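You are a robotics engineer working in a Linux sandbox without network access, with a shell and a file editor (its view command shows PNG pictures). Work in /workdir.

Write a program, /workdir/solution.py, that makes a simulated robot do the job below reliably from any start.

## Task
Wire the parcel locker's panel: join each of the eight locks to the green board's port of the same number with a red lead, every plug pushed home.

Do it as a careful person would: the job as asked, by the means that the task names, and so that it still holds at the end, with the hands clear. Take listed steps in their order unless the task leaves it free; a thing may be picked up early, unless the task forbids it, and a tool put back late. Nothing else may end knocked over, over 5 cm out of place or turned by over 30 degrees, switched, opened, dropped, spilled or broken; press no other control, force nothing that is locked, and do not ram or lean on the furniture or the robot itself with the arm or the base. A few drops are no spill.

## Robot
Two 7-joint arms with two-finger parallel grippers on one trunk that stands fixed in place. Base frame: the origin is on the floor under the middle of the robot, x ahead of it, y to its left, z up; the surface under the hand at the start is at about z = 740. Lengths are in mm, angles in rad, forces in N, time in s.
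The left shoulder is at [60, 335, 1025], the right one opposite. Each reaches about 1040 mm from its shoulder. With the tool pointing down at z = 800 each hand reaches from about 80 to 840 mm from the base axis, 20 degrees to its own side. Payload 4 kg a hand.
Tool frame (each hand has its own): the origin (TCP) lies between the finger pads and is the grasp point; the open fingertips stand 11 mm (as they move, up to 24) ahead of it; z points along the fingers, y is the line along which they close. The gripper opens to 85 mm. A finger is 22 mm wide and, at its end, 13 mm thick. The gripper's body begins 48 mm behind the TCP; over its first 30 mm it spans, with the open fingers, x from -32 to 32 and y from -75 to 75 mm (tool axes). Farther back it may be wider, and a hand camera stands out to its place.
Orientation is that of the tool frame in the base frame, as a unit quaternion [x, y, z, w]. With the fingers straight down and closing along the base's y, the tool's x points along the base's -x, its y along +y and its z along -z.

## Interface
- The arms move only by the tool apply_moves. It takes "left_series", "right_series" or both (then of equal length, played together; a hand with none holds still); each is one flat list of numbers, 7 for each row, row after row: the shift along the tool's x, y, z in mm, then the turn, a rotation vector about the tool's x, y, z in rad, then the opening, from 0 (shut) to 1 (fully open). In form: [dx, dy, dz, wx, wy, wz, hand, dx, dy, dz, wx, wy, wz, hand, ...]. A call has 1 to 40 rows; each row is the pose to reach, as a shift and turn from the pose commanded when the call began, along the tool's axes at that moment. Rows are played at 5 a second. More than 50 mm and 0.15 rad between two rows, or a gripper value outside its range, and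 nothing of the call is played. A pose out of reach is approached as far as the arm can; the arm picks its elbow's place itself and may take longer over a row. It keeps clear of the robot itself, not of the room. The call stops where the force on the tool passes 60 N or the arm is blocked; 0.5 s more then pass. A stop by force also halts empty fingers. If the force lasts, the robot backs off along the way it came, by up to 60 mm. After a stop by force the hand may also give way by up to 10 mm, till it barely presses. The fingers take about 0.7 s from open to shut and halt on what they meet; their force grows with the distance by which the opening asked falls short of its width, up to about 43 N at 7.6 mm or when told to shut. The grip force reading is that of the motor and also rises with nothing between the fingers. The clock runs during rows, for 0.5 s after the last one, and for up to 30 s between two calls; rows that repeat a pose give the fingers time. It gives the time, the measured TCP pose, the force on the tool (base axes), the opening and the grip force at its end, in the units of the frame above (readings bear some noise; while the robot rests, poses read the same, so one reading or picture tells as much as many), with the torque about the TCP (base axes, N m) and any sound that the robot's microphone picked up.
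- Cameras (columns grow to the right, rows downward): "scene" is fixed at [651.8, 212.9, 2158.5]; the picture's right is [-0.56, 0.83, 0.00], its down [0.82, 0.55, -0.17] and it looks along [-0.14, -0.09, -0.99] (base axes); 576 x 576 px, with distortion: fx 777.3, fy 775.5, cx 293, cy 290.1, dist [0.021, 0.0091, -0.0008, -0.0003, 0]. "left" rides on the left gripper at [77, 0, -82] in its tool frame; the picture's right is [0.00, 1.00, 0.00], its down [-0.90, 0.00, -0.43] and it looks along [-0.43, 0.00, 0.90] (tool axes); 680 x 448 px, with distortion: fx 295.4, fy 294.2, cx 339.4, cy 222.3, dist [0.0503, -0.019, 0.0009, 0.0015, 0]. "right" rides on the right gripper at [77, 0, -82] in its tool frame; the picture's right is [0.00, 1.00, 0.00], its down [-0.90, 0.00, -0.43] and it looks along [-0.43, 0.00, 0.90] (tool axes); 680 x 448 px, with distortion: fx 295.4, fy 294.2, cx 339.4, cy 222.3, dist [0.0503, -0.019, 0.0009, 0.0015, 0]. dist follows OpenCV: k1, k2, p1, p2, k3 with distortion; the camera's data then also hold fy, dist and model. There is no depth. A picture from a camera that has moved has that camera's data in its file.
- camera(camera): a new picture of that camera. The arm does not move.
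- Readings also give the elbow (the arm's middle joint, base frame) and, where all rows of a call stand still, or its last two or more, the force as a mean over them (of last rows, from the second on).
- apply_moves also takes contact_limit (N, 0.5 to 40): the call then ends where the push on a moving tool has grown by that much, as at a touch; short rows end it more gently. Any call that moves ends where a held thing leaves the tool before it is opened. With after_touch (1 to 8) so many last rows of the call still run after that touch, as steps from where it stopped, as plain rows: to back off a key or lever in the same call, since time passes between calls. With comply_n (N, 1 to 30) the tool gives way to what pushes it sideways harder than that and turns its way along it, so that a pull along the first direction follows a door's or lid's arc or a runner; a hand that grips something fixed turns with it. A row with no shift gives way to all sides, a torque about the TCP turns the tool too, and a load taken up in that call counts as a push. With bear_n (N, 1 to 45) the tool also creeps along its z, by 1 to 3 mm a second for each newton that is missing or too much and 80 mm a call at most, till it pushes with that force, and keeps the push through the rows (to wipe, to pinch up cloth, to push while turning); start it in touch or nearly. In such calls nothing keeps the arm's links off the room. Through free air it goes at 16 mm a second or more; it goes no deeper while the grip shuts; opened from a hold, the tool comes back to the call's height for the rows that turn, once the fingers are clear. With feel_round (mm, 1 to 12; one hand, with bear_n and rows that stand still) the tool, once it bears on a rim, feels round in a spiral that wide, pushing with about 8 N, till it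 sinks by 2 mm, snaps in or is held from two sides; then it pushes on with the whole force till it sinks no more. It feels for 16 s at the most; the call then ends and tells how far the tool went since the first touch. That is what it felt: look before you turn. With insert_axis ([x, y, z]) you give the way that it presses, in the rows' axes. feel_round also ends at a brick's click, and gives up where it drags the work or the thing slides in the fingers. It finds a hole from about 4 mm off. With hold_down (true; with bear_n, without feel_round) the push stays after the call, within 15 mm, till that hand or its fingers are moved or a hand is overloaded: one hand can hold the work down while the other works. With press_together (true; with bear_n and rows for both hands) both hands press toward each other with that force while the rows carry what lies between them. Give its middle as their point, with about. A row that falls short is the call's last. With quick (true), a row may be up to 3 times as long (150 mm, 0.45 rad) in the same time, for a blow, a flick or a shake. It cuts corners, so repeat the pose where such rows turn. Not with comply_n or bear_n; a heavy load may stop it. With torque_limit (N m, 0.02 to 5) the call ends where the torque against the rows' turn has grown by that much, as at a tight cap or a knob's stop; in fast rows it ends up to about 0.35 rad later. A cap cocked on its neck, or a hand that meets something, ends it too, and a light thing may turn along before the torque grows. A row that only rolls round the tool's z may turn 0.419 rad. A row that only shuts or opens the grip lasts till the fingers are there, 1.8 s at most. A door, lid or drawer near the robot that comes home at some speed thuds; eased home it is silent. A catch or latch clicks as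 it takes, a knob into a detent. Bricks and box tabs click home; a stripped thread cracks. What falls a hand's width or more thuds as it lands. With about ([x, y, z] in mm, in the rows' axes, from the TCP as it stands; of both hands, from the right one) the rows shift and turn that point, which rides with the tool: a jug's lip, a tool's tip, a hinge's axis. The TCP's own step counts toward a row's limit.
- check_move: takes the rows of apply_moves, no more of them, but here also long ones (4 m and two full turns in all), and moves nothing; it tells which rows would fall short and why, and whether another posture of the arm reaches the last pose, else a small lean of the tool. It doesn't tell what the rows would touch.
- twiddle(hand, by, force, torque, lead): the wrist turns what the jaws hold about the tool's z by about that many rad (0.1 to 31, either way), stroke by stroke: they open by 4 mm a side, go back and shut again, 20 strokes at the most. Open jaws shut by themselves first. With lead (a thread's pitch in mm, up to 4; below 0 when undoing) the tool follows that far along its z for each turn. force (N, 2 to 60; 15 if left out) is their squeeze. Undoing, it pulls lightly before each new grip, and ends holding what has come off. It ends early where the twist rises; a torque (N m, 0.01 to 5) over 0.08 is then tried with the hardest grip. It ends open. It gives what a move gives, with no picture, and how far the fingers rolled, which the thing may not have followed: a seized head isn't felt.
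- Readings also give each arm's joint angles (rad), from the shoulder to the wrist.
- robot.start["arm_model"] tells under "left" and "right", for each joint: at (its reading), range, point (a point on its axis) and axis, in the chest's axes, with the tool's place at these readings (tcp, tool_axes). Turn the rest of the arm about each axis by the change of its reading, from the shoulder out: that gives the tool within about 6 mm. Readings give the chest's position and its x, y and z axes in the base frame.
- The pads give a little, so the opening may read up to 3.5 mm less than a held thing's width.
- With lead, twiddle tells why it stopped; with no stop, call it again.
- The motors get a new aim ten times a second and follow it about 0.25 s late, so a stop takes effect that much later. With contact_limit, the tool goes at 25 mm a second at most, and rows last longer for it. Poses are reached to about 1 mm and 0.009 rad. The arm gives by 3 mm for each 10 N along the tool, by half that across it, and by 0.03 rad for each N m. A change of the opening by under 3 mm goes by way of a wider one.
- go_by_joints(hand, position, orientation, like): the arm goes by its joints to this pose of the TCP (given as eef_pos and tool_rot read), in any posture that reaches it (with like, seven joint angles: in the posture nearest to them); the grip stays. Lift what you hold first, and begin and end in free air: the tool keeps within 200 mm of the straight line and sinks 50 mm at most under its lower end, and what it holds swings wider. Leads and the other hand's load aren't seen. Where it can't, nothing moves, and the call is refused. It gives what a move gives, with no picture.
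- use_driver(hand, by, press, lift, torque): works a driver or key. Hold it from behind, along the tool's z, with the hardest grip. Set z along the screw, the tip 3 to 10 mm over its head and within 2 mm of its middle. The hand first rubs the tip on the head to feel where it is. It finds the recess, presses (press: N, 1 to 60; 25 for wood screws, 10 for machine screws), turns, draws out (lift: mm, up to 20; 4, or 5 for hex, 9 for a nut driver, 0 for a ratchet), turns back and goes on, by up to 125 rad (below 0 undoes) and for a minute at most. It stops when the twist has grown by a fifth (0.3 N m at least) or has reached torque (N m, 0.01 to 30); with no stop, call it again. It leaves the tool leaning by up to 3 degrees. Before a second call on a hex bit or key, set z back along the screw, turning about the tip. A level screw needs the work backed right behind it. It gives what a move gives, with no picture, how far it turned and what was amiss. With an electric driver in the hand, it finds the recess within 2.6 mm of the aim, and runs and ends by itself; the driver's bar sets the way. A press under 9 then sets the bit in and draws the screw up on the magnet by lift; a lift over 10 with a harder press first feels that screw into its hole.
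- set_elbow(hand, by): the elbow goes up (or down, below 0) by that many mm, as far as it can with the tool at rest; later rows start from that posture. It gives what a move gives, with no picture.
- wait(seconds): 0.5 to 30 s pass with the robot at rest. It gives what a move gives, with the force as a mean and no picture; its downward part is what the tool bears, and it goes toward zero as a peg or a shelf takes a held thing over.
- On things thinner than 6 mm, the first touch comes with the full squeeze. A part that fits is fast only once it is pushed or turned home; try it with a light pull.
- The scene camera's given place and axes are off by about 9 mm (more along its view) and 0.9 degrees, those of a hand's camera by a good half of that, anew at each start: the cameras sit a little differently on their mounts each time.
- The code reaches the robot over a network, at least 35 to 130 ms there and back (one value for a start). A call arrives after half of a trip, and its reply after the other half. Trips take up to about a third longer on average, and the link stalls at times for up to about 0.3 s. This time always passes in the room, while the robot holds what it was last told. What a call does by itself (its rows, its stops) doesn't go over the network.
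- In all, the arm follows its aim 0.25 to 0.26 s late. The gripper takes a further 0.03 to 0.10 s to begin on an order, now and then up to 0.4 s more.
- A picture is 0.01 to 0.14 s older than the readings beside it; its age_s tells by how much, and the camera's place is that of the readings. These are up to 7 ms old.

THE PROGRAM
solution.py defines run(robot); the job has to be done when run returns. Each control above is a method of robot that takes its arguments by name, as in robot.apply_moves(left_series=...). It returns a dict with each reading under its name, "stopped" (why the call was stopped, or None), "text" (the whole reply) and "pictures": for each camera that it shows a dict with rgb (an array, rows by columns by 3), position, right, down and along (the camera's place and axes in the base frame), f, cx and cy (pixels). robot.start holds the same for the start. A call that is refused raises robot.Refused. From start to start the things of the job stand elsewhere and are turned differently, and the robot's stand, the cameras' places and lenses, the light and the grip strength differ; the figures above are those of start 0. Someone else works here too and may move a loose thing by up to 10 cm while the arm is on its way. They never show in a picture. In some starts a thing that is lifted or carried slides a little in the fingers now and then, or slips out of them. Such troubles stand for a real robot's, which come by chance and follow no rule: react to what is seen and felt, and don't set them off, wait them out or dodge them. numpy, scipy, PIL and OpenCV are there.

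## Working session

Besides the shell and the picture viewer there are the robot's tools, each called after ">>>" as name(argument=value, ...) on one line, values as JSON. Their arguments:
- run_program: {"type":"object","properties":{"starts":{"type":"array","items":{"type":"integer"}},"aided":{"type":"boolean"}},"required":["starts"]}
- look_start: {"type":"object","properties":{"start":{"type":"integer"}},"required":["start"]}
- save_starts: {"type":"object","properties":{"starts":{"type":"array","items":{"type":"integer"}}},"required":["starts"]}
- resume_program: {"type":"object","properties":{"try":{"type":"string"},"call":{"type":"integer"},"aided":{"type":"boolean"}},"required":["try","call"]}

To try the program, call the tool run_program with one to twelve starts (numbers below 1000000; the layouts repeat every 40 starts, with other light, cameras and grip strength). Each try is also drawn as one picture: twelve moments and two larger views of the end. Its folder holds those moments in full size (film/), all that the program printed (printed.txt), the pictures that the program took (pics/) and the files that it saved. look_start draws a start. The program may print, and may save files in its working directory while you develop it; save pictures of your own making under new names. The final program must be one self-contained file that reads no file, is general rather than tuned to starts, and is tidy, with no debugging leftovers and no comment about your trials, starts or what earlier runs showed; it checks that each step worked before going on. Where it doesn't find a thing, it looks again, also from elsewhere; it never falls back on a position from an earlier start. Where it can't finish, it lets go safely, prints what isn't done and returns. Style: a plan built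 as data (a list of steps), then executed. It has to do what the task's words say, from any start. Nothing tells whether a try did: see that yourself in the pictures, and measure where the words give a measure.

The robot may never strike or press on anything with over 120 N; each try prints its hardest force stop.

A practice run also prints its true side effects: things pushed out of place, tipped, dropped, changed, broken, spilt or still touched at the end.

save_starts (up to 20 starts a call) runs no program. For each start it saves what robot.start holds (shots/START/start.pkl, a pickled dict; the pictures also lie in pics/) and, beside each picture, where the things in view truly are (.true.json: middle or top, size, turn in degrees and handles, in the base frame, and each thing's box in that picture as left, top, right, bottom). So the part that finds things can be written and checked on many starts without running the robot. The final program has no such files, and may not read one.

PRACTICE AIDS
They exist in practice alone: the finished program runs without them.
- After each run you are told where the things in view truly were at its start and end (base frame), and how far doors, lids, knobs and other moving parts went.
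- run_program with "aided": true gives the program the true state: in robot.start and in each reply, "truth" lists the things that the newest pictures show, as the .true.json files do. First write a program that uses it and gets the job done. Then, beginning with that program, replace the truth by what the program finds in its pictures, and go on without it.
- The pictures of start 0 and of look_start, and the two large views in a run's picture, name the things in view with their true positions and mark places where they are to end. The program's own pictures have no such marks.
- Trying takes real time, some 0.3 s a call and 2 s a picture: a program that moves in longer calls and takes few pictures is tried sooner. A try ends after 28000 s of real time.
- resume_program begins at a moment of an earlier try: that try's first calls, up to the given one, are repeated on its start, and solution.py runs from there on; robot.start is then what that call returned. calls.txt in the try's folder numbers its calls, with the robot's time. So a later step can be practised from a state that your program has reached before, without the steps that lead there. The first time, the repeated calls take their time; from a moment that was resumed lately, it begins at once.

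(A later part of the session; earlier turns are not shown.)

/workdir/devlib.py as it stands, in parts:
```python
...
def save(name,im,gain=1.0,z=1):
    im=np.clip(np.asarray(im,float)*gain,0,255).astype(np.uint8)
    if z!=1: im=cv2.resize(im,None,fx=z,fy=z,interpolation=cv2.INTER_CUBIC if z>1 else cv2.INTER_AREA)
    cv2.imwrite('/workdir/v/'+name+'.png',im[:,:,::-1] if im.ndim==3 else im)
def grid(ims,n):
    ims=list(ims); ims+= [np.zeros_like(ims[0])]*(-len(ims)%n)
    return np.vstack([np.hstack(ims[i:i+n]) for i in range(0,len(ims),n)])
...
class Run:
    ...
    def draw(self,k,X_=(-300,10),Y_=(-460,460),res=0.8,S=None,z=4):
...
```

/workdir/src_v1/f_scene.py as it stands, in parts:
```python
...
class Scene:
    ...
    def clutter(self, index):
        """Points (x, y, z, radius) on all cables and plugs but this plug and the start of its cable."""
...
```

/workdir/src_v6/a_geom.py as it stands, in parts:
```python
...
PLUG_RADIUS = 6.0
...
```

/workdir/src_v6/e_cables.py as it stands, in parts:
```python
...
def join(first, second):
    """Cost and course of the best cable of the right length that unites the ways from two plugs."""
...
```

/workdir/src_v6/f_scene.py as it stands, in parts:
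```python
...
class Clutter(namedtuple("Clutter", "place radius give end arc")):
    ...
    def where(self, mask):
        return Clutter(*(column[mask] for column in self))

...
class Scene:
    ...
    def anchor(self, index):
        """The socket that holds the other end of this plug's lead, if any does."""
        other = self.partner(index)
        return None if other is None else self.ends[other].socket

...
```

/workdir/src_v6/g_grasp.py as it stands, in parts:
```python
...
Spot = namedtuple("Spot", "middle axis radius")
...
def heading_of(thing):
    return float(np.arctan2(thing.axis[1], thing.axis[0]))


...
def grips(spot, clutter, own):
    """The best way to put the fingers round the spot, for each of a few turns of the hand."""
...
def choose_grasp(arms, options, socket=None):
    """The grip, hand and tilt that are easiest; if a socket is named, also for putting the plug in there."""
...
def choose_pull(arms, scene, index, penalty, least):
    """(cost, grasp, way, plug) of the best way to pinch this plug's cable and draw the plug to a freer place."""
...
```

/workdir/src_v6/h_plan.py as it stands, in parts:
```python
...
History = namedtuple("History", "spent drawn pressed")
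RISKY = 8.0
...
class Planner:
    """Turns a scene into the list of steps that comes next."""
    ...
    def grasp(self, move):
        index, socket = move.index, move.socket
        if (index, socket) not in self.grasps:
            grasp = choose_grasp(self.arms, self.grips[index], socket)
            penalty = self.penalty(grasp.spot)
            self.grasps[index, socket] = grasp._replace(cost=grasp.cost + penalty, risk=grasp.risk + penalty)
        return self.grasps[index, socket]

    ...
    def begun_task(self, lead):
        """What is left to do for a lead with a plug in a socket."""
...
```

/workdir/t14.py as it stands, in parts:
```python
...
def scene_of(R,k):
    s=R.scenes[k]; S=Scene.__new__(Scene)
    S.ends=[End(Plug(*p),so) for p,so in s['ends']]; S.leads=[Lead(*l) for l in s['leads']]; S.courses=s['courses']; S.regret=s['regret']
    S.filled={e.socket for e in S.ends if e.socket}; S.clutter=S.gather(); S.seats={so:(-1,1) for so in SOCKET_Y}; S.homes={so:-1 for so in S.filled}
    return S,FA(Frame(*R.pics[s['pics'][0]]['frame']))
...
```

```bash
cd /workdir; cat dev.py t33.py odd.py seq.sh build.sh
```

```text
import pickle, time, os, traceback
np.set_printoptions(precision=1, suppress=True, linewidth=250)
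_f=open('dev.txt','a'); _n=[0]; _calls=[0]
def D(*a): print(*a,file=_f,flush=True)
def _dump(x):
    with open('log%02d.pkl'%(_n[0]//50),'ab') as f: pickle.dump(x,f)
_listen=Arms.listen
def _li(self,reply):
    _calls[0]+=1; self._last=reply; return _listen(self,reply)
Arms.listen=_li
_move=Arms.move
def _m(self,paths,*aa,**k):
    r=_move(self,paths,*aa,**k)
    if len(paths)==1 or r:
      for h in paths:
        p,a=self.pose(h); q,b=self.aim(h)
        D(f"  c{_calls[0]} t={self.reply['time']} {h[0]}",p,'e',(p-q),'r',(1000*Rotation.from_matrix(a@b.T).as_rotvec()).round().astype(int),'F',self.force(h),'o',self.opening(h),self.reply[h+'_grasp_force'],(r or '')[:60],*(['q',np.round(self.reply[h+'_joint angles'],1)] if r and 'contact' not in r and 'touch' not in r else []))
    extra=[l for l in self.reply['text'].split('\n') if not l.startswith(('left_','right_','chest','time','left joints','right joints','stopped in row'))]
    if extra: D('   >>',extra)
    return r
Arms.move=_m
_unw=Arms.unwind
def _u(self,h,w):
    q=self.reply[h+'_joint angles']; r=_unw(self,h,w); D('unwind',h,r,np.round(q,1),np.round(self.reply[h+'_joint angles'],1),self.reply['time']); return r
Arms.unwind=_u
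_look=Arms.look
def _l(self,h,*a,**k):
    v=_look(self,h,*a,**k); p=dict(self._last['pictures'][h]); p['rgb']=cv2.imencode('.png',np.asarray(p['rgb']),[cv2.IMWRITE_PNG_COMPRESSION,1])[1]
    _dump(dict(kind='pic',n=_n[0],call=_calls[0],hand=h,picture=p,mount=self.mount[h],frame=(a[0] if a else self.frame).values,reply={k:x for k,x in self.reply.items() if k!='pictures'}))
    v.n=_n[0]; _n[0]+=1
    if self.grip[h]<80: D('  pic',v.n,h)
    return v
Arms.look=_l
_si=Scene.__init__; _ns=[0]
def _s(self,views,filled,earlier,*a,**k):
    t=time.process_time(); _si(self,views,filled,earlier,*a,**k)
    nm=lambda i:(self.ends[i].socket[0][0].upper()+str(self.ends[i].socket[1])) if self.ends[i].socket else '%d(%.0f,%.0f,%.0f|%.0f)'%(i,*self.ends[i].plug.middle,np.degrees(heading_of(self.ends[i].plug)))
    D(f'SCENE {_ns[0]} c{_calls[0]} pics {views[0].n}..{views[-1].n} ends {len(self.ends)} dt {time.process_time()-t:.0f}','FILLDIFF %s'%(set(filled)^self.filled) if set(filled)!=self.filled else '',' ; '.join(f'{nm(l.ends[0])}-{nm(l.ends[1])} {l.cost:.0f}/{l.margin:.0f}' for l in self.leads))
    _dump(dict(kind='scene',k=_ns[0],pics=[v.n for v in views],filled=set(filled),ends=[(tuple(e.plug),e.socket) for e in self.ends],leads=[tuple(l) for l in self.leads],regret=self.regret,courses=self.courses)); _ns[0]+=1
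Scene.__init__=_s
def _wrap(name):
    f=getattr(Job,name)
    def g(self,*a,**k):
        if name=='approach':
            G=a[1]; p=G.spot
            D(f'TAKE c{_calls[0]} {a[0]}','CABLE' if p.radius<3 else '',p.middle,'hd %.0f pt %.0f'%(np.degrees(heading_of(p)),np.degrees(np.arcsin(p.axis[2]))),'cost %.1f risk %.1f %s yaw %.0f tilt %.0f sh %.1f side %.0f open %.0f'%(G.cost,G.risk,G.hand[0],np.degrees(G.yaw),np.degrees(G.tilt),G.shift,G.side,G.opening),G.entry[:2] if G.entry.any() else '')
            _dump(dict(kind='take',scene=_ns[0]-1,index=a[0],grasp=tuple(G._replace(spot=tuple(p))),next=_n[0]))
        elif name=='lift': _dump(dict(kind='held',held=tuple(self.held),next=_n[0]))
        elif name=='insert': D('INSERT',a[0],self.held.middle,(self.held.axis*100))
        elif name=='draw': D('DRAW',a[0],a[1].middle)
        else: D(name.upper(),*a)
        return f(self,*a,**k)
    setattr(Job,name,g)
for _x in 'approach lift insert draw press unplug lay_down'.split(): _wrap(_x)
_steps=Planner.steps
def _st(self,*a):
    t=time.process_time(); r=_steps(self,*a); D('  plan dt %.1f'%(time.process_time()-t),'out',{s[0][0]+str(s[1]):'%.1f/%.1f'%(self.scene.seats[s][0],self.scene.homes[s]) for s in self.scene.filled if self.scene.slipped(s,0.0)}); return r
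Planner.steps=_st
_ti=Trouble.__init__
class _Abort(BaseException): pass
_nt=[0]
def _tr(self,*a):
    D('TROUBLE',f'c{_calls[0]}',*a); _ti(self,*a); _nt[0]+=1
    if _nt[0]>12: raise _Abort()
MOST_ROUNDS=42
Trouble.__init__=_tr
_run=run
def run(robot):
    t=time.time()
    try: _run(robot)
    except _Abort: D('ABORT'); print('aborted')
    except BaseException: D(traceback.format_exc()); raise
    D('END real',round(time.time()-t))
from devlib import *
from t14 import scene_of
for a in sys.argv[1:]:
    run,ks=a.split(':'); R=Run(run)
    for k in map(int,ks.split(',')):
        S,A=scene_of(R,k); P=Planner(A,S,History([],[],[])); st=P.steps(False)
        x=[x for x in R.L if x['kind']=='take' and x['scene']==k][0]; g=Grasp(*x['grasp']); g=g._replace(spot=Spot(*g.spot))
        print(run,k,'OLD',gdesc(g)); print('      NEW',gdesc(st[0][2]),st[5][1] if len(st)>5 else (st[3][1].round(),st[3][2].middle.round()))
import sys,re,glob
# one line per unusual round
for run in sys.argv[1:]:
  for d in sorted(glob.glob('/workdir/runs/'+run),key=lambda d:int(d.split('start')[-1])):
    rounds=[]; cur=None; end=''
    for l in open(d+'/dev.txt',errors='ignore'):
        l=l.rstrip()
        if l.startswith('SCENE'):
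            t=l.split(); cur=dict(k=int(t[1]),s='',odd=False); rounds.append(cur)
            if t[6]!='16': cur['s']+=' n=%s'%t[6]; cur['odd']=True
            m=re.search(r'FILLDIFF (\{.*?\})',l)
            if m: cur['s']+=' FD'+re.sub(r"[ '()]|ock|ort",'',m.group(1)); cur['odd']=True
            for a,c,g in re.findall(r'(\S+-\S+) (\d+)/(\d+)',l):
                if int(c)>45 or int(g)<5: cur['s']+=' %s:%s/%s'%(re.sub(r'\(.*?\)','',a),c,g); cur['odd']|=int(g)<5
        elif cur is None: continue
        elif l.startswith('TAKE'):
            m=re.search(r'(CABLE)? ?\[(.*?)\] hd (\S+).*risk (\S+) (\w) yaw (\S+)',l)
            cur['s']+=' %s(%s|%s) r%s %s'%('cable' if m.group(1) else '',','.join('%.0f'%float(a) for a in m.group(2).split()),m.group(3),m.group(4),m.group(5))
            cur['odd']|=bool(m.group(1)) or float(m.group(4))>7
        elif l.startswith('INSERT'): cur['s']+='>'+l[9].upper()+l[16]
        elif l.startswith('TROUBLE'): cur['s']+=' !'+' '.join(l.split()[2:])[:44]; cur['odd']=True
        elif l.startswith(('PRESS','UNPLUG')): cur['s']+=' '+re.sub(r"[ '(),]",'',l); cur['odd']=True
        elif l.startswith('Traceback'): end+=' CRASH'
        elif l.startswith('END'): end+=' '+l
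    try: pr=open(d+'/printed.txt').read().strip().split('\n')[-1][:60]
    except Exception: pr=''
    print('==',d.split('/')[-1],len(rounds),'scenes',end,pr)
    n=0
    for r in rounds:
        if r['odd']:
            n+=1
            if n>12: print('   ...'); break
            print('  S%d%s'%(r['k'],r['s'][:170]))
            if 'out of reac' in r['s']: break
grep -E "^(TAKE|INSERT|DRAW|SCENE|TROUBLE|PRESS)" runs/$1/dev.txt | awk '/^SCENE/{printf "; S%s ",$2} /^TAKE/{printf "%s ",$3; for(i=1;i<NF;i++) if($i=="risk") printf "r%s ",$(i+1)} /^INSERT/{printf "%s%s",toupper(substr($2,3,1)),substr($3,1,1)} /^DRAW/{printf "draw"} /^TROUBLE/{printf "!"} /^PRESS/{printf "press"}'; echo
cd /workdir; cat src/*.py dev.py $1 > solution.py; python3 -m py_compile solution.py && echo built
```

```bash
cd /workdir; cat devlib.py t14.py | head -90; for r in 127 138 141 144 120; do sh seq.sh 022_start$r; done
```

```text
import pickle,time,glob,sys,json,os
for f in sorted(glob.glob('/workdir/src/*.py')): exec(compile(open(f).read(),f,'exec'))
np.set_printoptions(precision=2,suppress=True,linewidth=200)
def save(name,im,gain=1.0,z=1):
    im=np.clip(np.asarray(im,float)*gain,0,255).astype(np.uint8)
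    if z!=1: im=cv2.resize(im,None,fx=z,fy=z,interpolation=cv2.INTER_CUBIC if z>1 else cv2.INTER_AREA)
    cv2.imwrite('/workdir/v/'+name+'.png',im[:,:,::-1] if im.ndim==3 else im)
def grid(ims,n):
    ims=list(ims); ims+= [np.zeros_like(ims[0])]*(-len(ims)%n)
    return np.vstack([np.hstack(ims[i:i+n]) for i in range(0,len(ims),n)])
def load(run):
    d=glob.glob(f'/workdir/runs/{run}')[0]
    L=[]
    for name in sorted(glob.glob(d+'/log*.pkl')):
        f=open(name,'rb')
        try:
            while True:
                x=pickle.load(f); L+= x if isinstance(x,list) else [x]
        except EOFError: pass
    return L,d
def mkview(x,F,m):
    h=x['hand']; r=x['reply']
    v=View(x['picture'],m[h],F)
    v.tool=F.local(r[h+'_eef_pos'],Rotation.from_quat(r[h+'_tool_rot']).as_matrix()); v.hand=h
    v.hide_fingers(*v.tool,r[h+'_opening']); return v
def views(run):
    L,d=load(run); pv,m=pickle.load(open(d+'/cal2.pkl','rb')); F=Frame(*pv)
    return [mkview(x,F,m) for x in L],F,L
def top(V,z=4,res=0.8,X_=(-400,10),Y_=(-500,500)):
    xs=np.arange(X_[1],X_[0],-res); ys=np.arange(Y_[1],Y_[0],-res)
    acc=np.zeros((len(xs),len(ys),3)); best=np.zeros((len(xs),len(ys)))
    for v in V:
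        im=v.level(v.rgb,xs,ys,z); w=v.level(v.clear,xs,ys,z)
        d2=(xs[:,None]-v.position[0])**2+(ys[None]-v.position[1])**2+v.position[2]**2
        w=(w>0.99)/d2; m=w>best; acc[m]=im[m]*140/np.median(v.rgb[...,1][v.clear>0]); best=np.maximum(best,w)
    px=lambda p:np.stack([(Y_[1]-np.asarray(p)[...,1])/res,(X_[1]-np.asarray(p)[...,0])/res],-1)
    return np.ascontiguousarray(np.clip(acc,0,255).astype(np.uint8)),px
def ip(p): return tuple(int(round(a)) for a in p)
def truth(start,F):
    out=[]
    for f in glob.glob(f'/workdir/shots/{start}/pics/*.true.json'):
        for t in json.load(open(f))['things']:
            if t['name']=='barrel plug':
                c=F.local(t['centre'],np.eye(3))[0]
                if all(np.linalg.norm(c-o[0])>1 for o in out): out.append((c,t['yaw']+90,t['tilt']))
    return out
COL=[(255,255,0),(0,255,255),(0,0,255),(255,0,255),(255,255,255),(0,255,0),(0,0,0),(255,140,0)]
class Run:
    def __init__(self,run):
        L,self.dir=load(run); self.L=L
        self.pics={x['n']:x for x in L if x['kind']=='pic'}; self.scenes=[x for x in L if x['kind']=='scene']
    def view(self,n,shades=True):
        x=self.pics[n]; p=dict(x['picture']); p['rgb']=cv2.imdecode(p['rgb'],cv2.IMREAD_COLOR)
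        v=mkview(dict(x,picture=p),Frame(*x['frame']),{x['hand']:x['mount']}); v.n=n; v.opening=x['reply'][x['hand']+'_opening']
        return add_shades(v) if shades else v
    def views(self,k): return [self.view(n) for n in self.scenes[k]['pics']]
    def rgb(self,n):
        im=cv2.imdecode(self.pics[n]['picture']['rgb'],cv2.IMREAD_COLOR).astype(float); return np.clip(im*150/np.percentile(im[:250,:,1],60),0,255)
    def draw(self,k,X_=(-300,10),Y_=(-460,460),res=0.8,S=None,z=4):
        s=self.scenes[k]; im,px=top(self.views(k),z,res,X_,Y_)
        ends=s['ends'] if S is None else [(e.plug,e.socket) for e in S.ends]; leads=s['leads'] if S is None else S.leads
        for j,l in enumerate(leads):
            if l[1] is not None: cv2.polylines(im,[(px(l[1])*8).astype(np.int32)],False,COL[j%8],1,cv2.LINE_AA,3)
        for i,(p,so) in enumerate(ends):
            cv2.arrowedLine(im,ip(px(p[0]+TAIL*p[1])),ip(px(p[0]+TIP*p[1])),(255,255,0) if so is None else (255,255,255),1)
            if so is None: cv2.putText(im,str(i),ip(px(p[0])+[8,0]),0,0.4,(255,255,255),1)
        return im
class FA(Arms):
    def __init__(self,F): self.frame=F
def gdesc(G):
    p=G.spot
    return ' '.join(map(str,['CABLE' if p.radius<3 else '',p.middle.round(),'cost %.1f risk %.1f %s yaw %.0f tilt %.0f sh %.1f side %.0f open %.0f'%(G.cost,G.risk,G.hand[0],np.degrees(G.yaw),np.degrees(G.tilt),G.shift,G.side,G.opening),G.entry[:2]]))
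def draw_grasp(im,px,G,col=(0,255,255)):
    a,l=direction(G.yaw),direction(G.yaw+np.pi/2); c=G.spot.middle+G.shift*G.spot.axis+G.side*l
    for s in (-1,1):
        q=np.array([c+a*u+l*s*v for u,v in ((-11,G.opening/2),(11,G.opening/2),(11,G.opening/2+13),(-11,G.opening/2+13))])
        cv2.polylines(im,[px(q).round().astype(np.int32)],True,col,1)
    if G.entry.any():
        q=np.array([c+G.entry+a*u+l*v for u,v in ((-11,-13),(11,-13),(11,13),(-11,13))]); cv2.polylines(im,[px(q).round().astype(np.int32)],True,(0,0,255),1)
from devlib import *
def scene_of(R,k):
    s=R.scenes[k]; S=Scene.__new__(Scene)
    S.ends=[End(Plug(*p),so) for p,so in s['ends']]; S.leads=[Lead(*l) for l in s['leads']]; S.courses=s['courses']; S.regret=s['regret']
    S.filled={e.socket for e in S.ends if e.socket}; S.clutter=S.gather(); S.seats={so:(-1,1) for so in SOCKET_Y}; S.homes={so:-1 for so in S.filled}
    return S,FA(Frame(*R.pics[s['pics'][0]]['frame']))
def rollout(S,A,verbose=True):
    out=[]; risks=[]
    for step in range(16):
        P=Planner(A,S,[],[]); 

; S0 12 r0.0 P6; S1 14 r0.0 P4; S2 7 r0.0 P2; S3 4 r0.0 L3; S4 9 r0.0 P7; S5 10 r0.0 L6; S6 9 r0.0 L7; S7 8 r0.0 P8; S8 14 r0.0 L8; S9 15 r4.1 L5; S10 15 r0.2 draw; S11 14 r2.1 P3; S12 13 r0.0 P1; S13 14 r0.0 L1; S14 14 r2.0 L2; S15 15 r10.0 !; S16 15 r6.9 !; S17 15 r6.0 draw; S18 15 r10.6 !; S19 15 r19.4 !; S20 15 r0.8 draw; S21 15 r4.3 !; S22 15 r0.4 draw; S23 15 r14.3 draw; S24 15 r2.9 L4; S25 15 r0.0 P5; S26 0 r0.0 press; S27 2 r0.0 press; S28 3 r0.0 press; S29 
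; S0 14 r0.0 P5; S1 5 r0.0 P6; S2 2 r0.0 L6; S3 4 r0.0 L7; S4 13 r0.4 L5; S5 14 r0.0 P7; S6 8 r0.0 P8; S7 14 r0.3 L8; S8 8 r0.0 L4; S9 9 r0.0 P1; S10 10 r0.0 L1; S11 15 r0.0 draw; S12 15 r0.0 L3; S13 12 r0.0 P4; S14 15 r5.1 !; S15 14 r0.0 P2; S16 14 r0.0 L2; S17 15 r0.9 draw; S18 15 r0.0 draw; S19 15 r0.0 draw; S20 15 r0.0 draw; S21 15 r12.3 draw; S22 15 r13.1 P3; S23 0 r0.0 press; S24 ; S25 15 r10.3 L1; S26 9 r0.0 press; S27 10 r0.0 press; S28 
; S0 4 r0.0 P6; S1 10 r0.0 L1; S2 12 r0.0 L2; S3 15 r0.0 L3; S4 8 r0.0 P2; S5 13 r0.0 P3; S6 7 r0.0 P7; S7 9 r0.0 L7; S8 9 r0.0 L5; S9 9 r0.0 P5; S10 12 r0.0 P8; S11 11 r0.0 L8; S12 12 r2.7 draw; S13 13 r1.8 draw; S14 12 r0.0 L6; S15 15 r4.4 P4; S16 14 r0.9 L4; S17 15 r14.0 !; S18 15 r7.8 !; S19 15 r1.0 draw; S20 15 r16.3 !; S21 15 r0.0 draw; S22 15 r12.0 !; S23 15 r12.0 draw; S24 15 r22.2 !; S25 15 r12.4 draw; S26 15 r0.5 draw; S27 15 r20.8 !; S28 15 r1.7 !; S29 15 r12.5 draw; S30 15 r12.0 draw; S31 15 r20.4 P1; S32 9 r0.0 press; S33 
; S0 10 r0.0 P1; S1 6 r0.0 P5; S2 11 r0.0 P6; S3 6 r0.0 L5; S4 9 r0.0 P7; S5 6 r0.0 L7; S6 6 r0.0 L6; S7 7 r0.0 P8; S8 8 r0.0 L8; S9 10 r0.1 L3; S10 10 r0.1 L1; S11 15 r0.8 L4; S12 12 r0.0 P4; S13 13 r0.0 P2; S14 14 r0.0 L2; S15 15 r1.5 draw; S16 15 r0.1 draw; S17 15 r0.2 draw; S18 15 r4.5 !; S19 15 r7.0 !; S20 15 r14.9 P3; S21 10 r0.0 press; S22 
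; S0 14 r0.0 P7; S1 8 r0.0 L4; S2 4 r0.0 P8; S3 8 r0.0 L7; S4 10 r0.1 L8; S5 10 r0.0 P5; S6 12 r0.0 P3; S7 9 r0.0 P2; S8 13 r0.0 L2; S9 11 r0.0 L3; S10 13 r0.5 L6; S11 13 r0.0 P1; S12 13 r0.0 L1; S13 15 r0.7 draw; S14 15 r0.0 draw; S15 14 r0.4 L5; S16 15 r0.2 P4; S17 15 r13.1 P6; S18 2 r0.0 press; S19 
```

```bash
cd /workdir; cat > t50.py <<'EOF'
# for each recorded scene: begun leads' second plugs and their present risks, what was done
from devlib import *
from t14 import scene_of
for run in sys.argv[1:]:
    R=Run(run); print('==',run)
    takes={x['scene']:x for x in R.L if x['kind']=='take'}
    for k in range(len(R.scenes)):
        if k not in takes: continue
        S,A=scene_of(R,k); P=Planner(A,S,History([],[],[]))
        begun=[P.begun_task(l) for l in S.leads if not set(l.ends)<=set(P.loose)]
        out=[]
        for t in begun:
            for m in t.moves:
                g=P.grasp(m)
                if g.risk>2: out.append('%s%d(%.0f,%.0f|%.0f) r%.1f%s'%(m.socket[0][0].upper(),m.socket[1],*m.plug.middle[:2],np.degrees(heading_of(m.plug)),g.risk,'*' if takes[k]['index']==m.index else ''))
        if out: print(' S%d'%k,' '.join(out))
EOF
time python3 t50.py 022_start127 022_start138 022_start141 022_start144 022_start120 022_start126
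```

```text
== 022_start127
 S2 L4(-62,22|-54) r3.8
 S3 L4(-62,22|-53) r3.6
 S4 P3(-22,125|19) r17.6 L4(-25,17|-42) r50.5
 S5 P3(-22,125|19) r16.8 L4(-25,18|-41) r49.7
 S6 P3(-21,126|19) r18.3 L4(-25,18|-41) r48.0
 S7 P3(-21,126|19) r20.2 L4(-25,18|-41) r52.1
 S8 P3(-21,126|19) r21.9 L4(-25,18|-41) r52.0
 S9 P3(-21,126|18) r17.6 L4(-25,18|-42) r51.1
 S10 P3(-21,126|19) r20.2 L4(-25,18|-42) r50.4*
 S11 P3(-22,125|6) r2.1* L4(-54,15|-56) r7.1
 S12 L4(-30,-1|-46) r62.4 L2(-53,270|42) r2.0
 S13 L4(-30,-1|-45) r61.9
 S14 L4(-30,-1|-45) r66.8
 S15 L4(-29,-1|-45) r68.9*
 S16 L4(-27,2|-66) r160.0*
 S17 L4(-28,4|-83) r252.7*
 S18 L4(-34,13|-64) r93.7*
 S19 L4(-33,11|-75) r139.3*
 S20 L4(-33,9|-80) r184.3*
 S21 L4(-24,1|-53) r131.5*
 S22 L4(-26,1|-63) r159.8*
 S23 L4(-27,5|-52) r92.7*
 S24 L4(-66,14|-34) r2.9*
== 022_start138
 S1 L5(-50,-94|-11) r2.1
 S2 L5(-50,-94|-11) r4.1
 S3 L5(-50,-94|-10) r4.3
 S4 P7(-22,-121|1) r6.1
 S9 P4(-78,-12|25) r13.9
 S10 P4(-78,-12|25) r13.9
 S11 P4(-78,-12|25) r13.9*
 S13 P3(-100,169|-45) r13.9
 S14 P3(-78,174|-31) r5.1*
 S15 P3(-21,193|-7) r60.0
 S16 P3(-19,192|-8) r63.1
 S17 P3(-20,193|-8) r61.1*
 S18 P3(-21,203|-2) r51.6*
 S19 P3(-21,202|-3) r86.5*
 S20 P3(-115,198|100) r17.2*
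 S21 P3(-142,202|-58) r22.3*
 S22 P3(-148,236|113) r13.1*
 S25 L1(-73,264|79) r10.3*
== 022_start141
 S2 P1(-105,239|13) r12.4
 S3 P1(-95,297|31) r13.1
 S4 P1(-95,297|31) r13.3
 S5 P1(-100,302|63) r13.1
 S6 P1(-100,302|63) r12.4
 S7 P1(-100,302|63) r12.9
 S8 P1(-100,301|63) r12.9
 S9 P1(-100,301|63) r13.1 L6(-20,-203|-22) r50.5
 S10 P1(-100,301|63) r13.3 L6(-20,-204|-23) r52.5
 S11 P1(-100,302|63) r12.9 L6(-19,-205|-23) r61.0
 S12 P1(-100,302|63) r13.0* L6(-20,-205|-23) r55.4
 S13 L6(-21,-204|-23) r51.3*
 S16 P1(-112,287|55) r12.9
 S17 P1(-83,288|75) r14.0*
 S18 P1(-64,282|62) r3.7*
 S19 P1(-47,284|51) r5.9*
 S21 P1(-62,282|43) r3.5*
 S22 P1(-78,278|51) r13.5*
 S23 P1(-73,276|44) r14.3*
 S25 P1(-69,278|39) r3.5*
 S26 P1(-81,280|47) r14.1*
 S27 P1(-57,284|30) r4.8*
 S28 P1(-26,274|31) r46.4*
 S29 P1(-27,276|43) r70.0*
 S30 P1(-91,274|47) r13.6*
 S31 P1(-96,278|51) r5.2*
== 022_start144
 S10 P3(-40,116|-6) r11.3
 S11 P3(-38,116|-5) r11.9
 S12 P3(-19,133|-43) r89.7
 S13 P3(-16,141|-42) r146.3
 S14 P3(-16,141|-42) r151.4
 S15 P3(-15,143|-47) r176.9*
 S16 P3(-22,187|9) r54.1*
 S17 P3(-21,212|23) r57.1*
 S18 P3(-55,227|31) r4.5*
== 022_start120
 S6 L5(-87,-97|-34) r13.7
 S7 P4(-19,-3|-30) r50.3 L5(-87,-97|-35) r13.7
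 S8 P4(-19,-3|-30) r50.1 L5(-87,-97|-35) r13.7
 S9 P4(-19,-3|-29) r49.9 L5(-87,-97|-35) r13.8
 S10 P4(-21,-4|-32) r48.3 L5(-87,-97|-35) r13.8
 S11 P6(-122,-104|59) r12.9 P4(-21,-4|-31) r48.0 L5(-87,-97|-35) r13.8
 S12 P6(-122,-104|58) r12.8 P4(-21,-4|-32) r46.8 L5(-87,-97|-35) r13.7
 S13 P6(-122,-104|58) r12.9 P4(-21,-4|-32) r47.8* L5(-87,-97|-35) r13.8
 S14 P6(-122,-104|58) r12.9 L5(-87,-97|-35) r13.9*
 S15 P6(-122,-107|59) r13.1
 S16 P6(-118,-109|56) r13.2
 S17 P6(-118,-108|56) r13.1*
== 022_start126
 S3 P1(-151,287|5) r12.1
 S4 P1(-106,309|-0) r13.2
 S5 P1(-106,309|-0) r13.2
 S6 P3(-129,96|-58) r9.0 P1(-105,309|-0) r13.2
 S7 P1(-106,309|-0) r13.2
 S8 P1(-109,286|50) r13.0
 S9 P1(-108,280|55) r12.8
 S10 P6(-96,-106|14) r16.5 P1(-107,280|55) r13.1
 S11 P6(-96,-106|14) r15.6 P1(-108,280|55) r12.8
 S12 P6(-96,-106|14) r16.6 P1(-108,280|55) r12.7*
 S13 P6(-95,-106|14) r15.6* P1(-142,254|-11) r14.1
 S14 P1(-142,254|-11) r14.6
 S15 P1(-142,254|-11) r14.2*
real	0m17.233s
user	0m15.826s
sys	0m1.515s
```

```bash
cd /workdir; cat > t51.py <<'EOF'
from devlib import *
ims=[]
for a in sys.argv[1:]:
    run,k,y=a.split(':'); R=Run(run); y=float(y)
    im=R.draw(int(k),(-270,10),(y-140,y+140),0.7); cv2.putText(im,a,(4,14),0,0.45,(255,255,255),1); ims.append(im)
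save('a',grid(ims,3))
EOF
python3 t51.py 022_start141:1:280 022_start141:3:280 022_start141:5:280 022_start126:4:280 022_start120:6:-100 022_start120:11:-100
```

```text
(no output)
```

View /workdir/v/a.png

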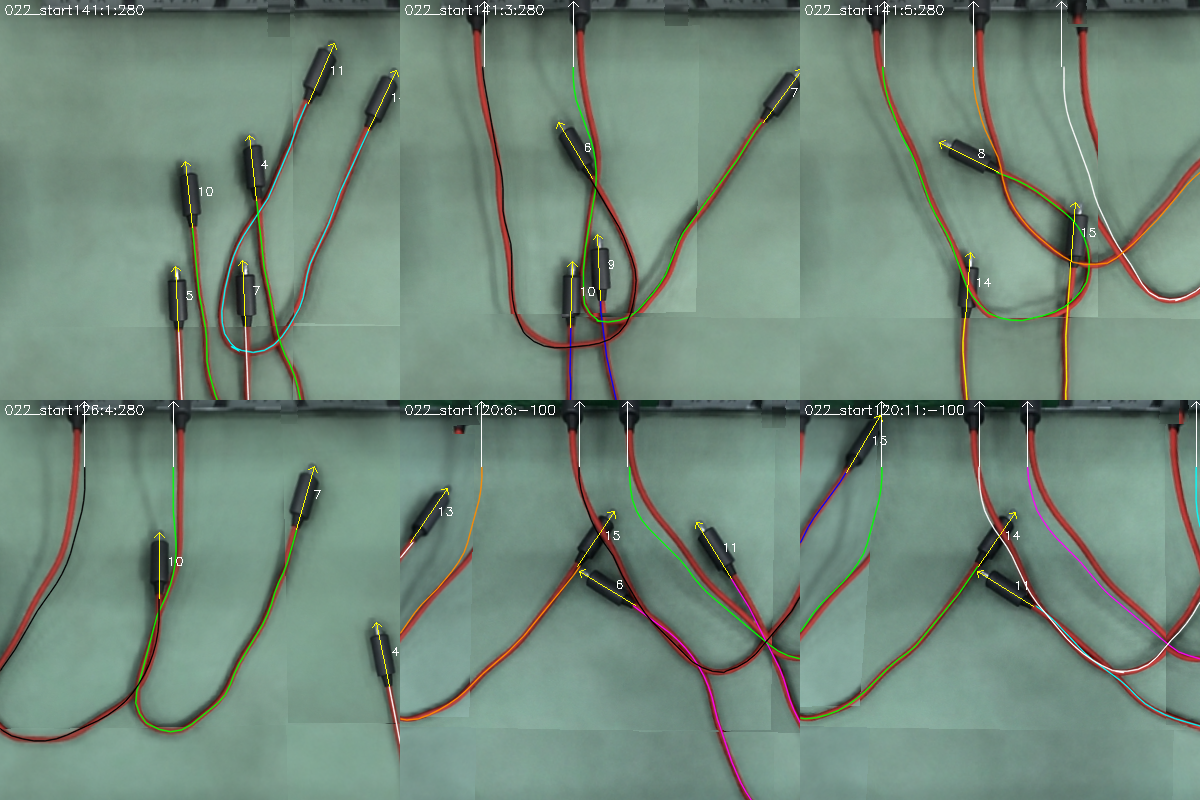

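```bash
cd /workdir; cat > t52.py <<'EOF'
from devlib import *
from t14 import scene_of
for run in sys.argv[1:]:
    R=Run(run); print('==',run)
    takes={x['scene']:x for x in R.L if x['kind']=='take'}
    last={}
    for k in range(min(len(R.scenes),17)):
        if k not in takes: continue
        S,A=scene_of(R,k); P=Planner(A,S,History([],[],[]))
        begun=[P.begun_task(l) for l in S.leads if not set(l.ends)<=set(P.loose)]
        out=[]
        for t in begun:
            for m in t.moves:
                g=P.grasp(m)
                if g.risk>RISKY:
                    stay=[i for i,e in enumerate(S.ends) if e.socket and S.anchor(i) or i in t.lead.ends]
                    c=S.clutter.where(np.isin(S.clutter.end,stay))
                    r2=choose_grasp(A,grips(Spot(*m.plug,PLUG_RADIUS),c,(c.end==m.index)&(c.arc<16))).risk
                    cost,pinch,way,plug=choose_pull(A,S,m.index,P.penalty,35)
                    out.append('%s%d(%.0f,%.0f) r%.0f/%.0f pull %.1f%s'%(m.socket[0][0].upper(),m.socket[1],*m.plug.middle[:2],g.risk,r2,cost,'*' if takes[k]['index']==m.index else ''))
        if out: print(' S%d'%k,' | '.join(out))
EOF
time python3 t52.py 022_start127 022_start138 022_start141 022_start144 022_start120 022_start126 022_start134 022_start148
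```

```text
== 022_start127
 S4 P3(-22,125) r18/0 pull 1.9 | L4(-25,17) r51/51 pull 6.2
 S5 P3(-22,125) r17/0 pull 1.8 | L4(-25,18) r50/50 pull 6.5
 S6 P3(-21,126) r18/0 pull 1.8 | L4(-25,18) r48/48 pull 6.2
 S7 P3(-21,126) r20/0 pull 1.6 | L4(-25,18) r52/52 pull 6.5
 S8 P3(-21,126) r22/0 pull 1.6 | L4(-25,18) r52/52 pull 6.7
 S9 P3(-21,126) r18/0 pull 1.8 | L4(-25,18) r51/51 pull 6.7
 S10 P3(-21,126) r20/0 pull 1.6 | L4(-25,18) r50/50 pull 6.5*
 S12 L4(-30,-1) r62/62 pull 11.4
 S13 L4(-30,-1) r62/62 pull 10.0
 S14 L4(-30,-1) r67/67 pull 10.1
 S15 L4(-29,-1) r69/69 pull 9.6*
 S16 L4(-27,2) r160/160 pull 11.3*
== 022_start138
 S9 P4(-78,-12) r14/14 pull 2.8
 S10 P4(-78,-12) r14/14 pull 2.8
 S11 P4(-78,-12) r14/14 pull 2.8*
 S13 P3(-100,169) r14/14 pull 14.8
 S15 P3(-21,193) r60/60 pull 6.9
 S16 P3(-19,192) r63/63 pull 7.7
== 022_start141
 S2 P1(-105,239) r12/0 pull 10.8
 S3 P1(-95,297) r13/0 pull 11.9
 S4 P1(-95,297) r13/0 pull 13.6
 S5 P1(-100,302) r13/13 pull 10.5
 S6 P1(-100,302) r12/12 pull 11.8
 S7 P1(-100,302) r13/13 pull 8.1
 S8 P1(-100,301) r13/13 pull 8.4
 S9 P1(-100,301) r13/13 pull 9.4 | L6(-20,-203) r50/0 pull 3.1
 S10 P1(-100,301) r13/13 pull 7.7 | L6(-20,-204) r52/52 pull 3.4
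 S11 P1(-100,302) r13/13 pull 8.9 | L6(-19,-205) r61/61 pull 3.5
 S12 P1(-100,302) r13/13 pull 9.0* | L6(-20,-205) r55/55 pull 3.4
 S13 L6(-21,-204) r51/51 pull 3.4*
 S16 P1(-112,287) r13/13 pull 16.7
== 022_start144
 S10 P3(-40,116) r11/0 pull 25.1
 S11 P3(-38,116) r12/12 pull 13.2
 S12 P3(-19,133) r90/52 pull 8.2
 S13 P3(-16,141) r146/146 pull 8.9
 S14 P3(-16,141) r151/151 pull 8.5
 S15 P3(-15,143) r177/177 pull 10.3*
 S16 P3(-22,187) r54/54 pull 9.6*
== 022_start120
 S6 L5(-87,-97) r14/14 pull 1.3
 S7 P4(-19,-3) r50/0 pull 5.4 | L5(-87,-97) r14/14 pull 1.1
 S8 P4(-19,-3) r50/0 pull 6.0 | L5(-87,-97) r14/14 pull 1.1
 S9 P4(-19,-3) r50/0 pull 4.9 | L5(-87,-97) r14/14 pull 1.1
 S10 P4(-21,-4) r48/1 pull 4.4 | L5(-87,-97) r14/14 pull 1.1
 S11 P6(-122,-104) r13/13 pull 13.6 | P4(-21,-4) r48/1 pull 4.9 | L5(-87,-97) r14/14 pull 1.1
 S12 P6(-122,-104) r13/13 pull 13.9 | P4(-21,-4) r47/1 pull 4.2 | L5(-87,-97) r14/14 pull 1.3
 S13 P6(-122,-104) r13/13 pull 13.9 | P4(-21,-4) r48/1 pull 4.0* | L5(-87,-97) r14/14 pull 1.2
 S14 P6(-122,-104) r13/13 pull 13.9 | L5(-87,-97) r14/14 pull 1.2*
 S15 P6(-122,-107) r13/13 pull 14.3
 S16 P6(-118,-109) r13/13 pull 13.6
== 022_start126
 S3 P1(-151,287) r12/0 pull 7.7
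 S4 P1(-106,309) r13/0 pull 12.8
 S5 P1(-106,309) r13/0 pull 12.4
 S6 P3(-129,96) r9/0 pull 3.0 | P1(-105,309) r13/0 pull 12.8
 S7 P1(-106,309) r13/0 pull 12.8
 S8 P1(-109,286) r13/13 pull 3.2
 S9 P1(-108,280) r13/13 pull 1.8
 S10 P6(-96,-106) r16/2 pull 14.6 | P1(-107,280) r13/13 pull 1.8
 S11 P6(-96,-106) r16/2 pull 16.0 | P1(-108,280) r13/13 pull 1.8
 S12 P6(-96,-106) r17/2 pull 16.7 | P1(-108,280) r13/13 pull 1.8*
 S13 P6(-95,-106) r16/2 pull 16.0* | P1(-142,254) r14/14 pull 1.0
 S14 P1(-142,254) r15/15 pull 1.0
 S15 P1(-142,254) r14/14 pull 1.0*
== 022_start134
 S8 P4(-40,-110) r14/14 pull 6.7
 S9 P4(-41,-111) r15/15 pull 6.5
 S10 P4(-42,-110) r15/15 pull 6.4
 S11 P4(-41,-111) r14/14 pull 6.4
 S12 P4(-42,-110) r15/15 pull 6.4 | L5(-103,-32) r15/15 pull 3.9
 S13 P4(-42,-110) r14/14 pull 6.4 | L5(-103,-32) r15/15 pull 6.9
 S14 P4(-42,-110) r15/15 pull 6.4* | L5(-103,-32) r15/15 pull 3.3
 S15 L5(-101,-37) r13/13 pull 8.8
== 022_start148
 S5 L4(-39,91) r16/0 pull 11.8
 S6 L4(-39,91) r16/0 pull 13.7
 S7 L4(-39,91) r16/0 pull 11.8
 S8 L4(-39,91) r16/0 pull 13.6
 S9 P3(-50,106) r10/0 pull 0.9* | P2(-143,171) r9/0 pull 2.7 | L4(-35,92) r16/0 pull 1.6
 S10 P2(-143,172) r9/0 pull 11.5
real	0m38.460s
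user	0m36.159s
sys	0m2.376s
```

```bash
cd /workdir; cat showg.py; grep -E "^(SCENE|TAKE|TROUBLE|DRAW)" runs/022_start141/dev.txt | cut -c1-140 | sed -n '/SCENE 16 /,/SCENE 24 /p' | grep -v SCENE;  grep -E "^(SCENE|TAKE|TROUBLE|DRAW)" runs/022_start138/dev.txt | cut -c1-140 | sed -n '/SCENE 14 /,/SCENE 16 /p' | grep -v SCENE; python3 showg.py 022_start141 17,18,19,20,21,22 150,410 0.65
```

```text
import sys
exec(open('/workdir/devlib.py').read())
R=Run(sys.argv[1]); ks=[int(k) for k in sys.argv[2].split(',')]
Y_=tuple(float(a) for a in sys.argv[3].split(',')); res=float(sys.argv[4]); X_=(-290,10)
ims=[]
for k in ks:
    im=R.draw(k,X_,Y_,res,z=float(sys.argv[5]) if len(sys.argv)>5 else 4); cv2.putText(im,str(k),(5,im.shape[0]-8),0,0.7,(255,255,0),2)
    px=lambda p:np.stack([(Y_[1]-np.asarray(p)[...,1])/res,(X_[1]-np.asarray(p)[...,0])/res],-1)
    for x in R.L:
        if x['kind']=='take' and x['scene']==k:
            g=Grasp(*x['grasp']); draw_grasp(im,px,g._replace(spot=Spot(*g.spot)))
    ims.append(im)
save('a',grid(ims,max(1,int(1900//ims[0].shape[1]))))
TAKE c521 14  [-109.   346.8    6. ] hd 73 pt -2 cost 1.4 risk 0.9 l yaw 73 tilt 10 sh -5.0 side 0 open 25 [-6.  6.]
TAKE c553 15  [-82.7 287.5   6.1] hd 75 pt -2 cost 14.7 risk 14.0 l yaw 75 tilt 10 sh -5.0 side 0 open 30 [-24.   0.]
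TROUBLE c559 a finger landed on something
TAKE c577 15  [-63.7 282.4   8. ] hd 62 pt -8 cost 10.1 risk 7.8 l yaw 62 tilt 20 sh -2.5 side 0 open 21 [-36. -12.]
TROUBLE c583 a finger landed on something
TAKE c601 15 CABLE [-88.2 237.9   8.7] hd 31 pt 5 cost 1.1 risk 1.0 l yaw 31 tilt 6 sh 0.0 side 0 open 16 [-6.  6.]
DRAW [-65.  -1.   0.] [-117.9  289.3    6. ]
TAKE c626 15  [-77.4 285.6   6.4] hd 52 pt -2 cost 19.3 risk 16.3 l yaw 76 tilt 10 sh -2.5 side 0 open 30 [-18.   0.]
TROUBLE c632 a finger landed on something
TAKE c650 15 CABLE [-110.9  242.4    6.9] hd 25 pt 5 cost 0.0 risk 0.0 l yaw 25 tilt 6 sh 0.0 side 0 open 16 
DRAW [-58.9 -27.6   0. ] [-120.8  254.     6. ]
TAKE c676 15 CABLE [-134.   227.2    6. ] hd 26 pt 3 cost 12.0 risk 12.0 l yaw 26 tilt 6 sh 0.0 side 0 open 16 
TROUBLE c681 the fingers did not get just what they went for
TAKE c699 15 CABLE [-148.7  222.7    5.4] hd 27 pt 3 cost 12.0 risk 12.0 l yaw 27 tilt 6 sh 0.0 side 0 open 16 
DRAW [-94.9   5.1   0. ] [-158.7  256.7    6. ]
TAKE c461 15  [-78.5 173.9   6.9] hd -31 pt -0 cost 5.4 risk 5.1 l yaw -31 tilt 10 sh -5.0 side 0 open 25 [-42. -30.]
TROUBLE c470 the fingers did not get just what they went for
TAKE c488 14  [-172.4  333.4    6.7] hd -23 pt -1 cost 3.4 risk 0.0 l yaw -35 tilt 6 sh -5.0 side 0 open 25 
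```

View /workdir/v/a.png

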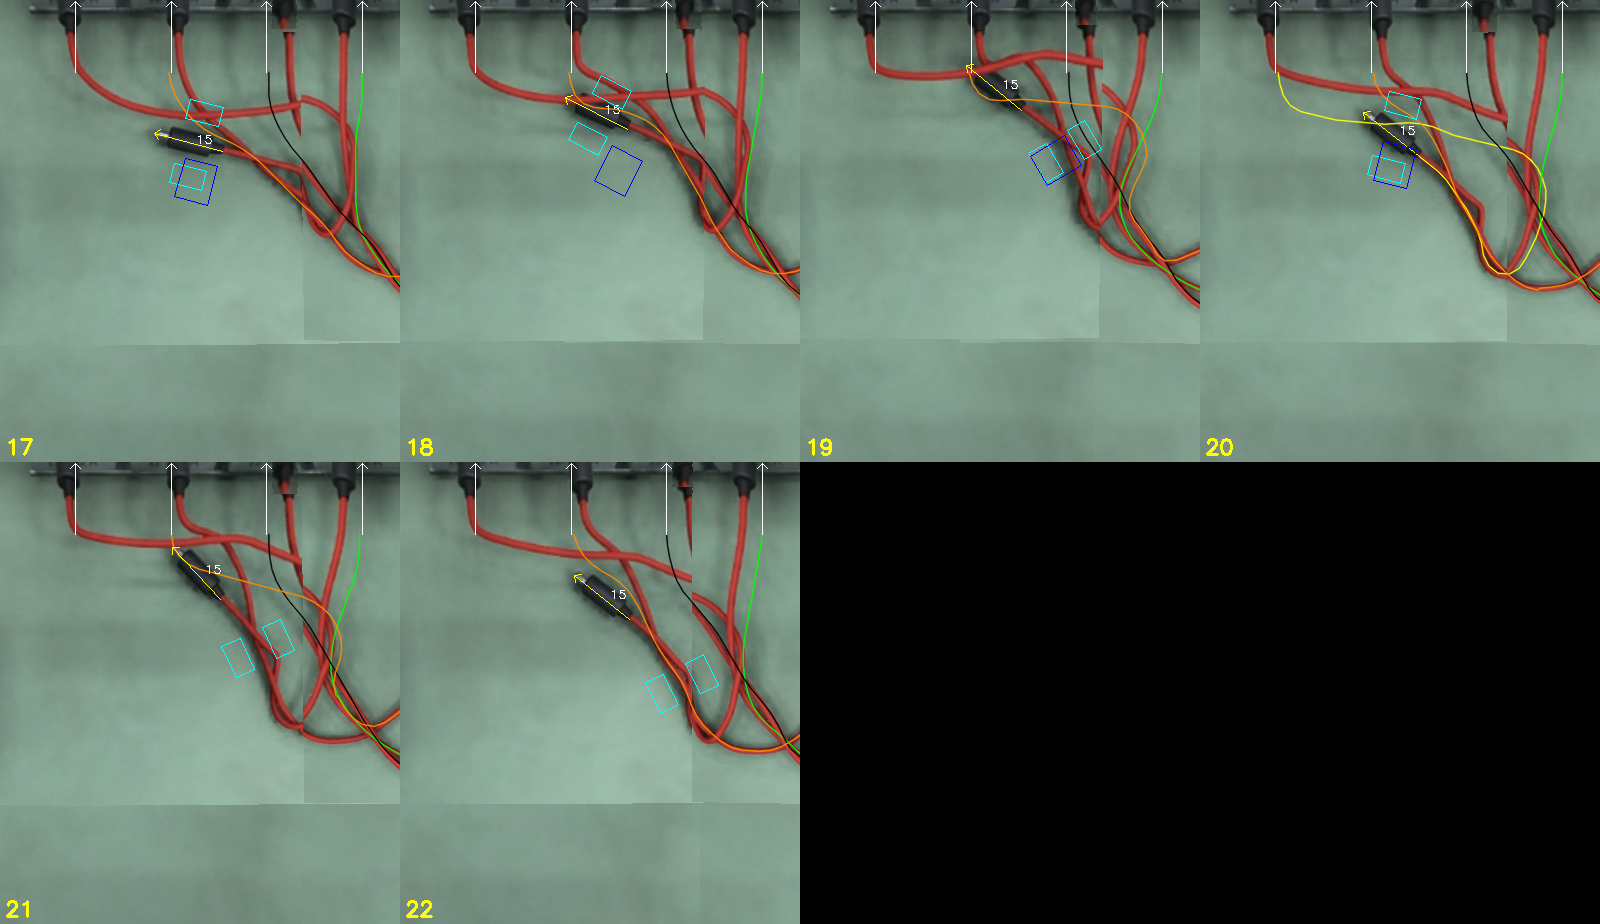

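```bash
cd /workdir; cat > t53.py <<'EOF'
import re,glob,numpy as np,collections
rows=[]
for d in sorted(glob.glob('/workdir/runs/0*')):
    b=int(d.split('/')[-1][:3])
    if b<12: continue
    try: L=open(d+'/dev.txt',errors='ignore').read().split('\n')
    except Exception: continue
    cur=None
    for l in L:
        if l.startswith('SCENE'): cur=None
        elif l.startswith('TAKE'):
            m=re.search(r'(CABLE)? ?\[(.*?)\] hd (\S+).*risk (\S+) (\w) yaw (\S+).*open (\d+) ?(\[.*\])?',l)
            e=[float(a) for a in m.group(8)[1:-1].split()] if m.group(8) else [0,0]
            p=[float(a) for a in m.group(2).split()]
            cur=dict(run=d.split('/')[-1],cable=bool(m.group(1)),p=p,risk=float(m.group(4)),e=np.array(e),fail=None); rows.append(cur)
        elif l.startswith('TROUBLE') and cur: cur['fail']=' '.join(l.split()[2:])[:25]
print(len(rows))
for cable in (False,True):
  print('cable' if cable else 'plug')
  for lo,hi in ((0,1),(1,2.5),(2.5,4),(4,8),(8,99)):
    out=[]
    for name,f in (('none',lambda e:not e.any()),('short',lambda e:0<np.hypot(*e)<=18),('long fwd',lambda e:np.hypot(*e)>18 and e[0]<=-12),('long other',lambda e:np.hypot(*e)>18 and e[0]>-12)):
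        r=[x for x in rows if x['cable']==cable and lo<=x['risk']<hi and f(x['e'])]
        out.append('%s %d/%d'%(name,sum(x['fail'] is not None for x in r),len(r)))
    print('  risk',lo,hi,' | '.join(out))
print(collections.Counter((x['cable'],x['fail']) for x in rows if x['fail']))
EOF
python3 t53.py
```

```text
1027
plug
  risk 0 1 none 16/744 | short 3/27 | long fwd 0/2 | long other 0/2
  risk 1 2.5 none 1/8 | short 2/10 | long fwd 3/10 | long other 2/5
  risk 2.5 4 none 0/5 | short 0/2 | long fwd 1/1 | long other 1/4
  risk 4 8 none 3/21 | short 1/2 | long fwd 7/7 | long other 2/2
  risk 8 99 none 3/7 | short 6/10 | long fwd 6/7 | long other 0/1
cable
  risk 0 1 none 1/94 | short 0/6 | long fwd 0/0 | long other 0/0
  risk 1 2.5 none 0/5 | short 0/3 | long fwd 1/3 | long other 0/1
  risk 2.5 4 none 0/2 | short 0/0 | long fwd 0/1 | long other 0/0
  risk 4 8 none 0/2 | short 0/0 | long fwd 2/4 | long other 0/0
  risk 8 99 none 4/14 | short 2/7 | long fwd 3/7 | long other 0/1
Counter({(False, 'a finger landed on someth'): 16, (True, 'the fingers did not get j'): 13, (False, 'the plug is not where it '): 10, (False, 'another cable lies over t'): 9, (False, 'the fingers did not get j'): 8, (False, 'the plug is held too high'): 7, (False, 'the fingers did not get t'): 4, (False, 'the plug did not snap hom'): 2, (False, 'the hand did not get over'): 1})
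```

```bash
cd /workdir; cat >> t53.py <<'EOF'
print()
for x in rows:
    if np.hypot(*x['e'])>18 and not x['cable']: print(x['run'],np.round(x['p']).astype(int),x['risk'],x['e'].astype(int),x['fail'] or '')
EOF
python3 t53.py | tail -42
```

```text
013_start12 [-121  -84    7] 1.1 [-24 -12] another cable lies over t
013_start14 [-108 -101    7] 0.7 [-6 18] 
013_start14 [-105  -19    9] 3.0 [-42  -6] the plug is held too high
013_start17 [ -71 -150    7] 1.2 [  6 -18] 
013_start18 [-49  -9  11] 8.3 [-48 -24] the plug is not where it 
013_start19 [ -65 -281    7] 2.0 [12 18] 
013_start19 [-154  237    7] 13.7 [-18  18] 
013_start20 [-88 159   7] 1.3 [-12  24] 
014_start28 [-144  150    6] 2.9 [ 0 24] 
014_start28 [-70   2   8] 1.3 [ -6 -18] a finger landed on someth
014_start28 [-68   9   7] 1.9 [ -6 -18] a finger landed on someth
014_start28 [-63  23   7] 5.5 [-30 -18] the fingers did not get t
014_start28 [-50  35   7] 4.1 [-30 -12] the fingers did not get t
014_start29 [ -86 -200    7] 1.4 [24  0] 
014_start41 [ -95 -222    7] 1.7 [-12 -24] 
014_start45 [-77 196   7] 0.8 [24  6] 
014_start54 [-129 -120    8] 0.9 [-12  18] 
014_start58 [-71 180   6] 4.0 [ 6 18] a finger landed on someth
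015_start104 [-69 163  12] 17.4 [-24 -18] the fingers did not get j
015_start104 [-83 178   9] 17.0 [-12 -30] the fingers did not get j
015_start108 [-96  77   7] 1.4 [-24 -18] 
015_start80 [ -88 -179    7] 1.2 [-12 -18] 
015_start84 [-65 223   7] 3.5 [  0 -24] 
015_start86 [ -94 -108    7] 12.2 [ 12 -24] 
015_start86 [ -62 -118    7] 6.2 [-30   0] the fingers did not get j
015_start86 [ -65 -161    7] 1.8 [-24  24] 
015_start87 [-54  18   6] 6.2 [-12  30] another cable lies over t
015_start94 [-100 -106    7] 0.9 [-18  18] 
015_start98 [-89 184   7] 15.1 [-30 -18] a finger landed on someth
021_start86 [-91 -79   7] 2.4 [-24 -18] a finger landed on someth
021_start86 [-57 -84   7] 7.7 [-30   0] the fingers did not get j
022_start134 [ -81 -106    7] 2.4 [-30  30] 
022_start136 [ -82 -163    7] 2.5 [ 0 24] another cable lies over t
022_start138 [-78 174   7] 5.1 [-42 -30] the fingers did not get j
022_start139 [ -62 -282    7] 3.2 [12 18] 
022_start140 [-93 159   7] 1.1 [-18  18] 
022_start141 [-83 288   6] 14.0 [-24   0] a finger landed on someth
022_start141 [-64 282   8] 7.8 [-36 -12] a finger landed on someth
022_start141 [-57 284   7] 20.8 [-42   0] the fingers did not get j
022_start144 [-55 227   7] 4.5 [ -6 -24] another cable lies over t
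022_start148 [-116 -102    7] 1.3 [-42 -24] another cable lies over t
```

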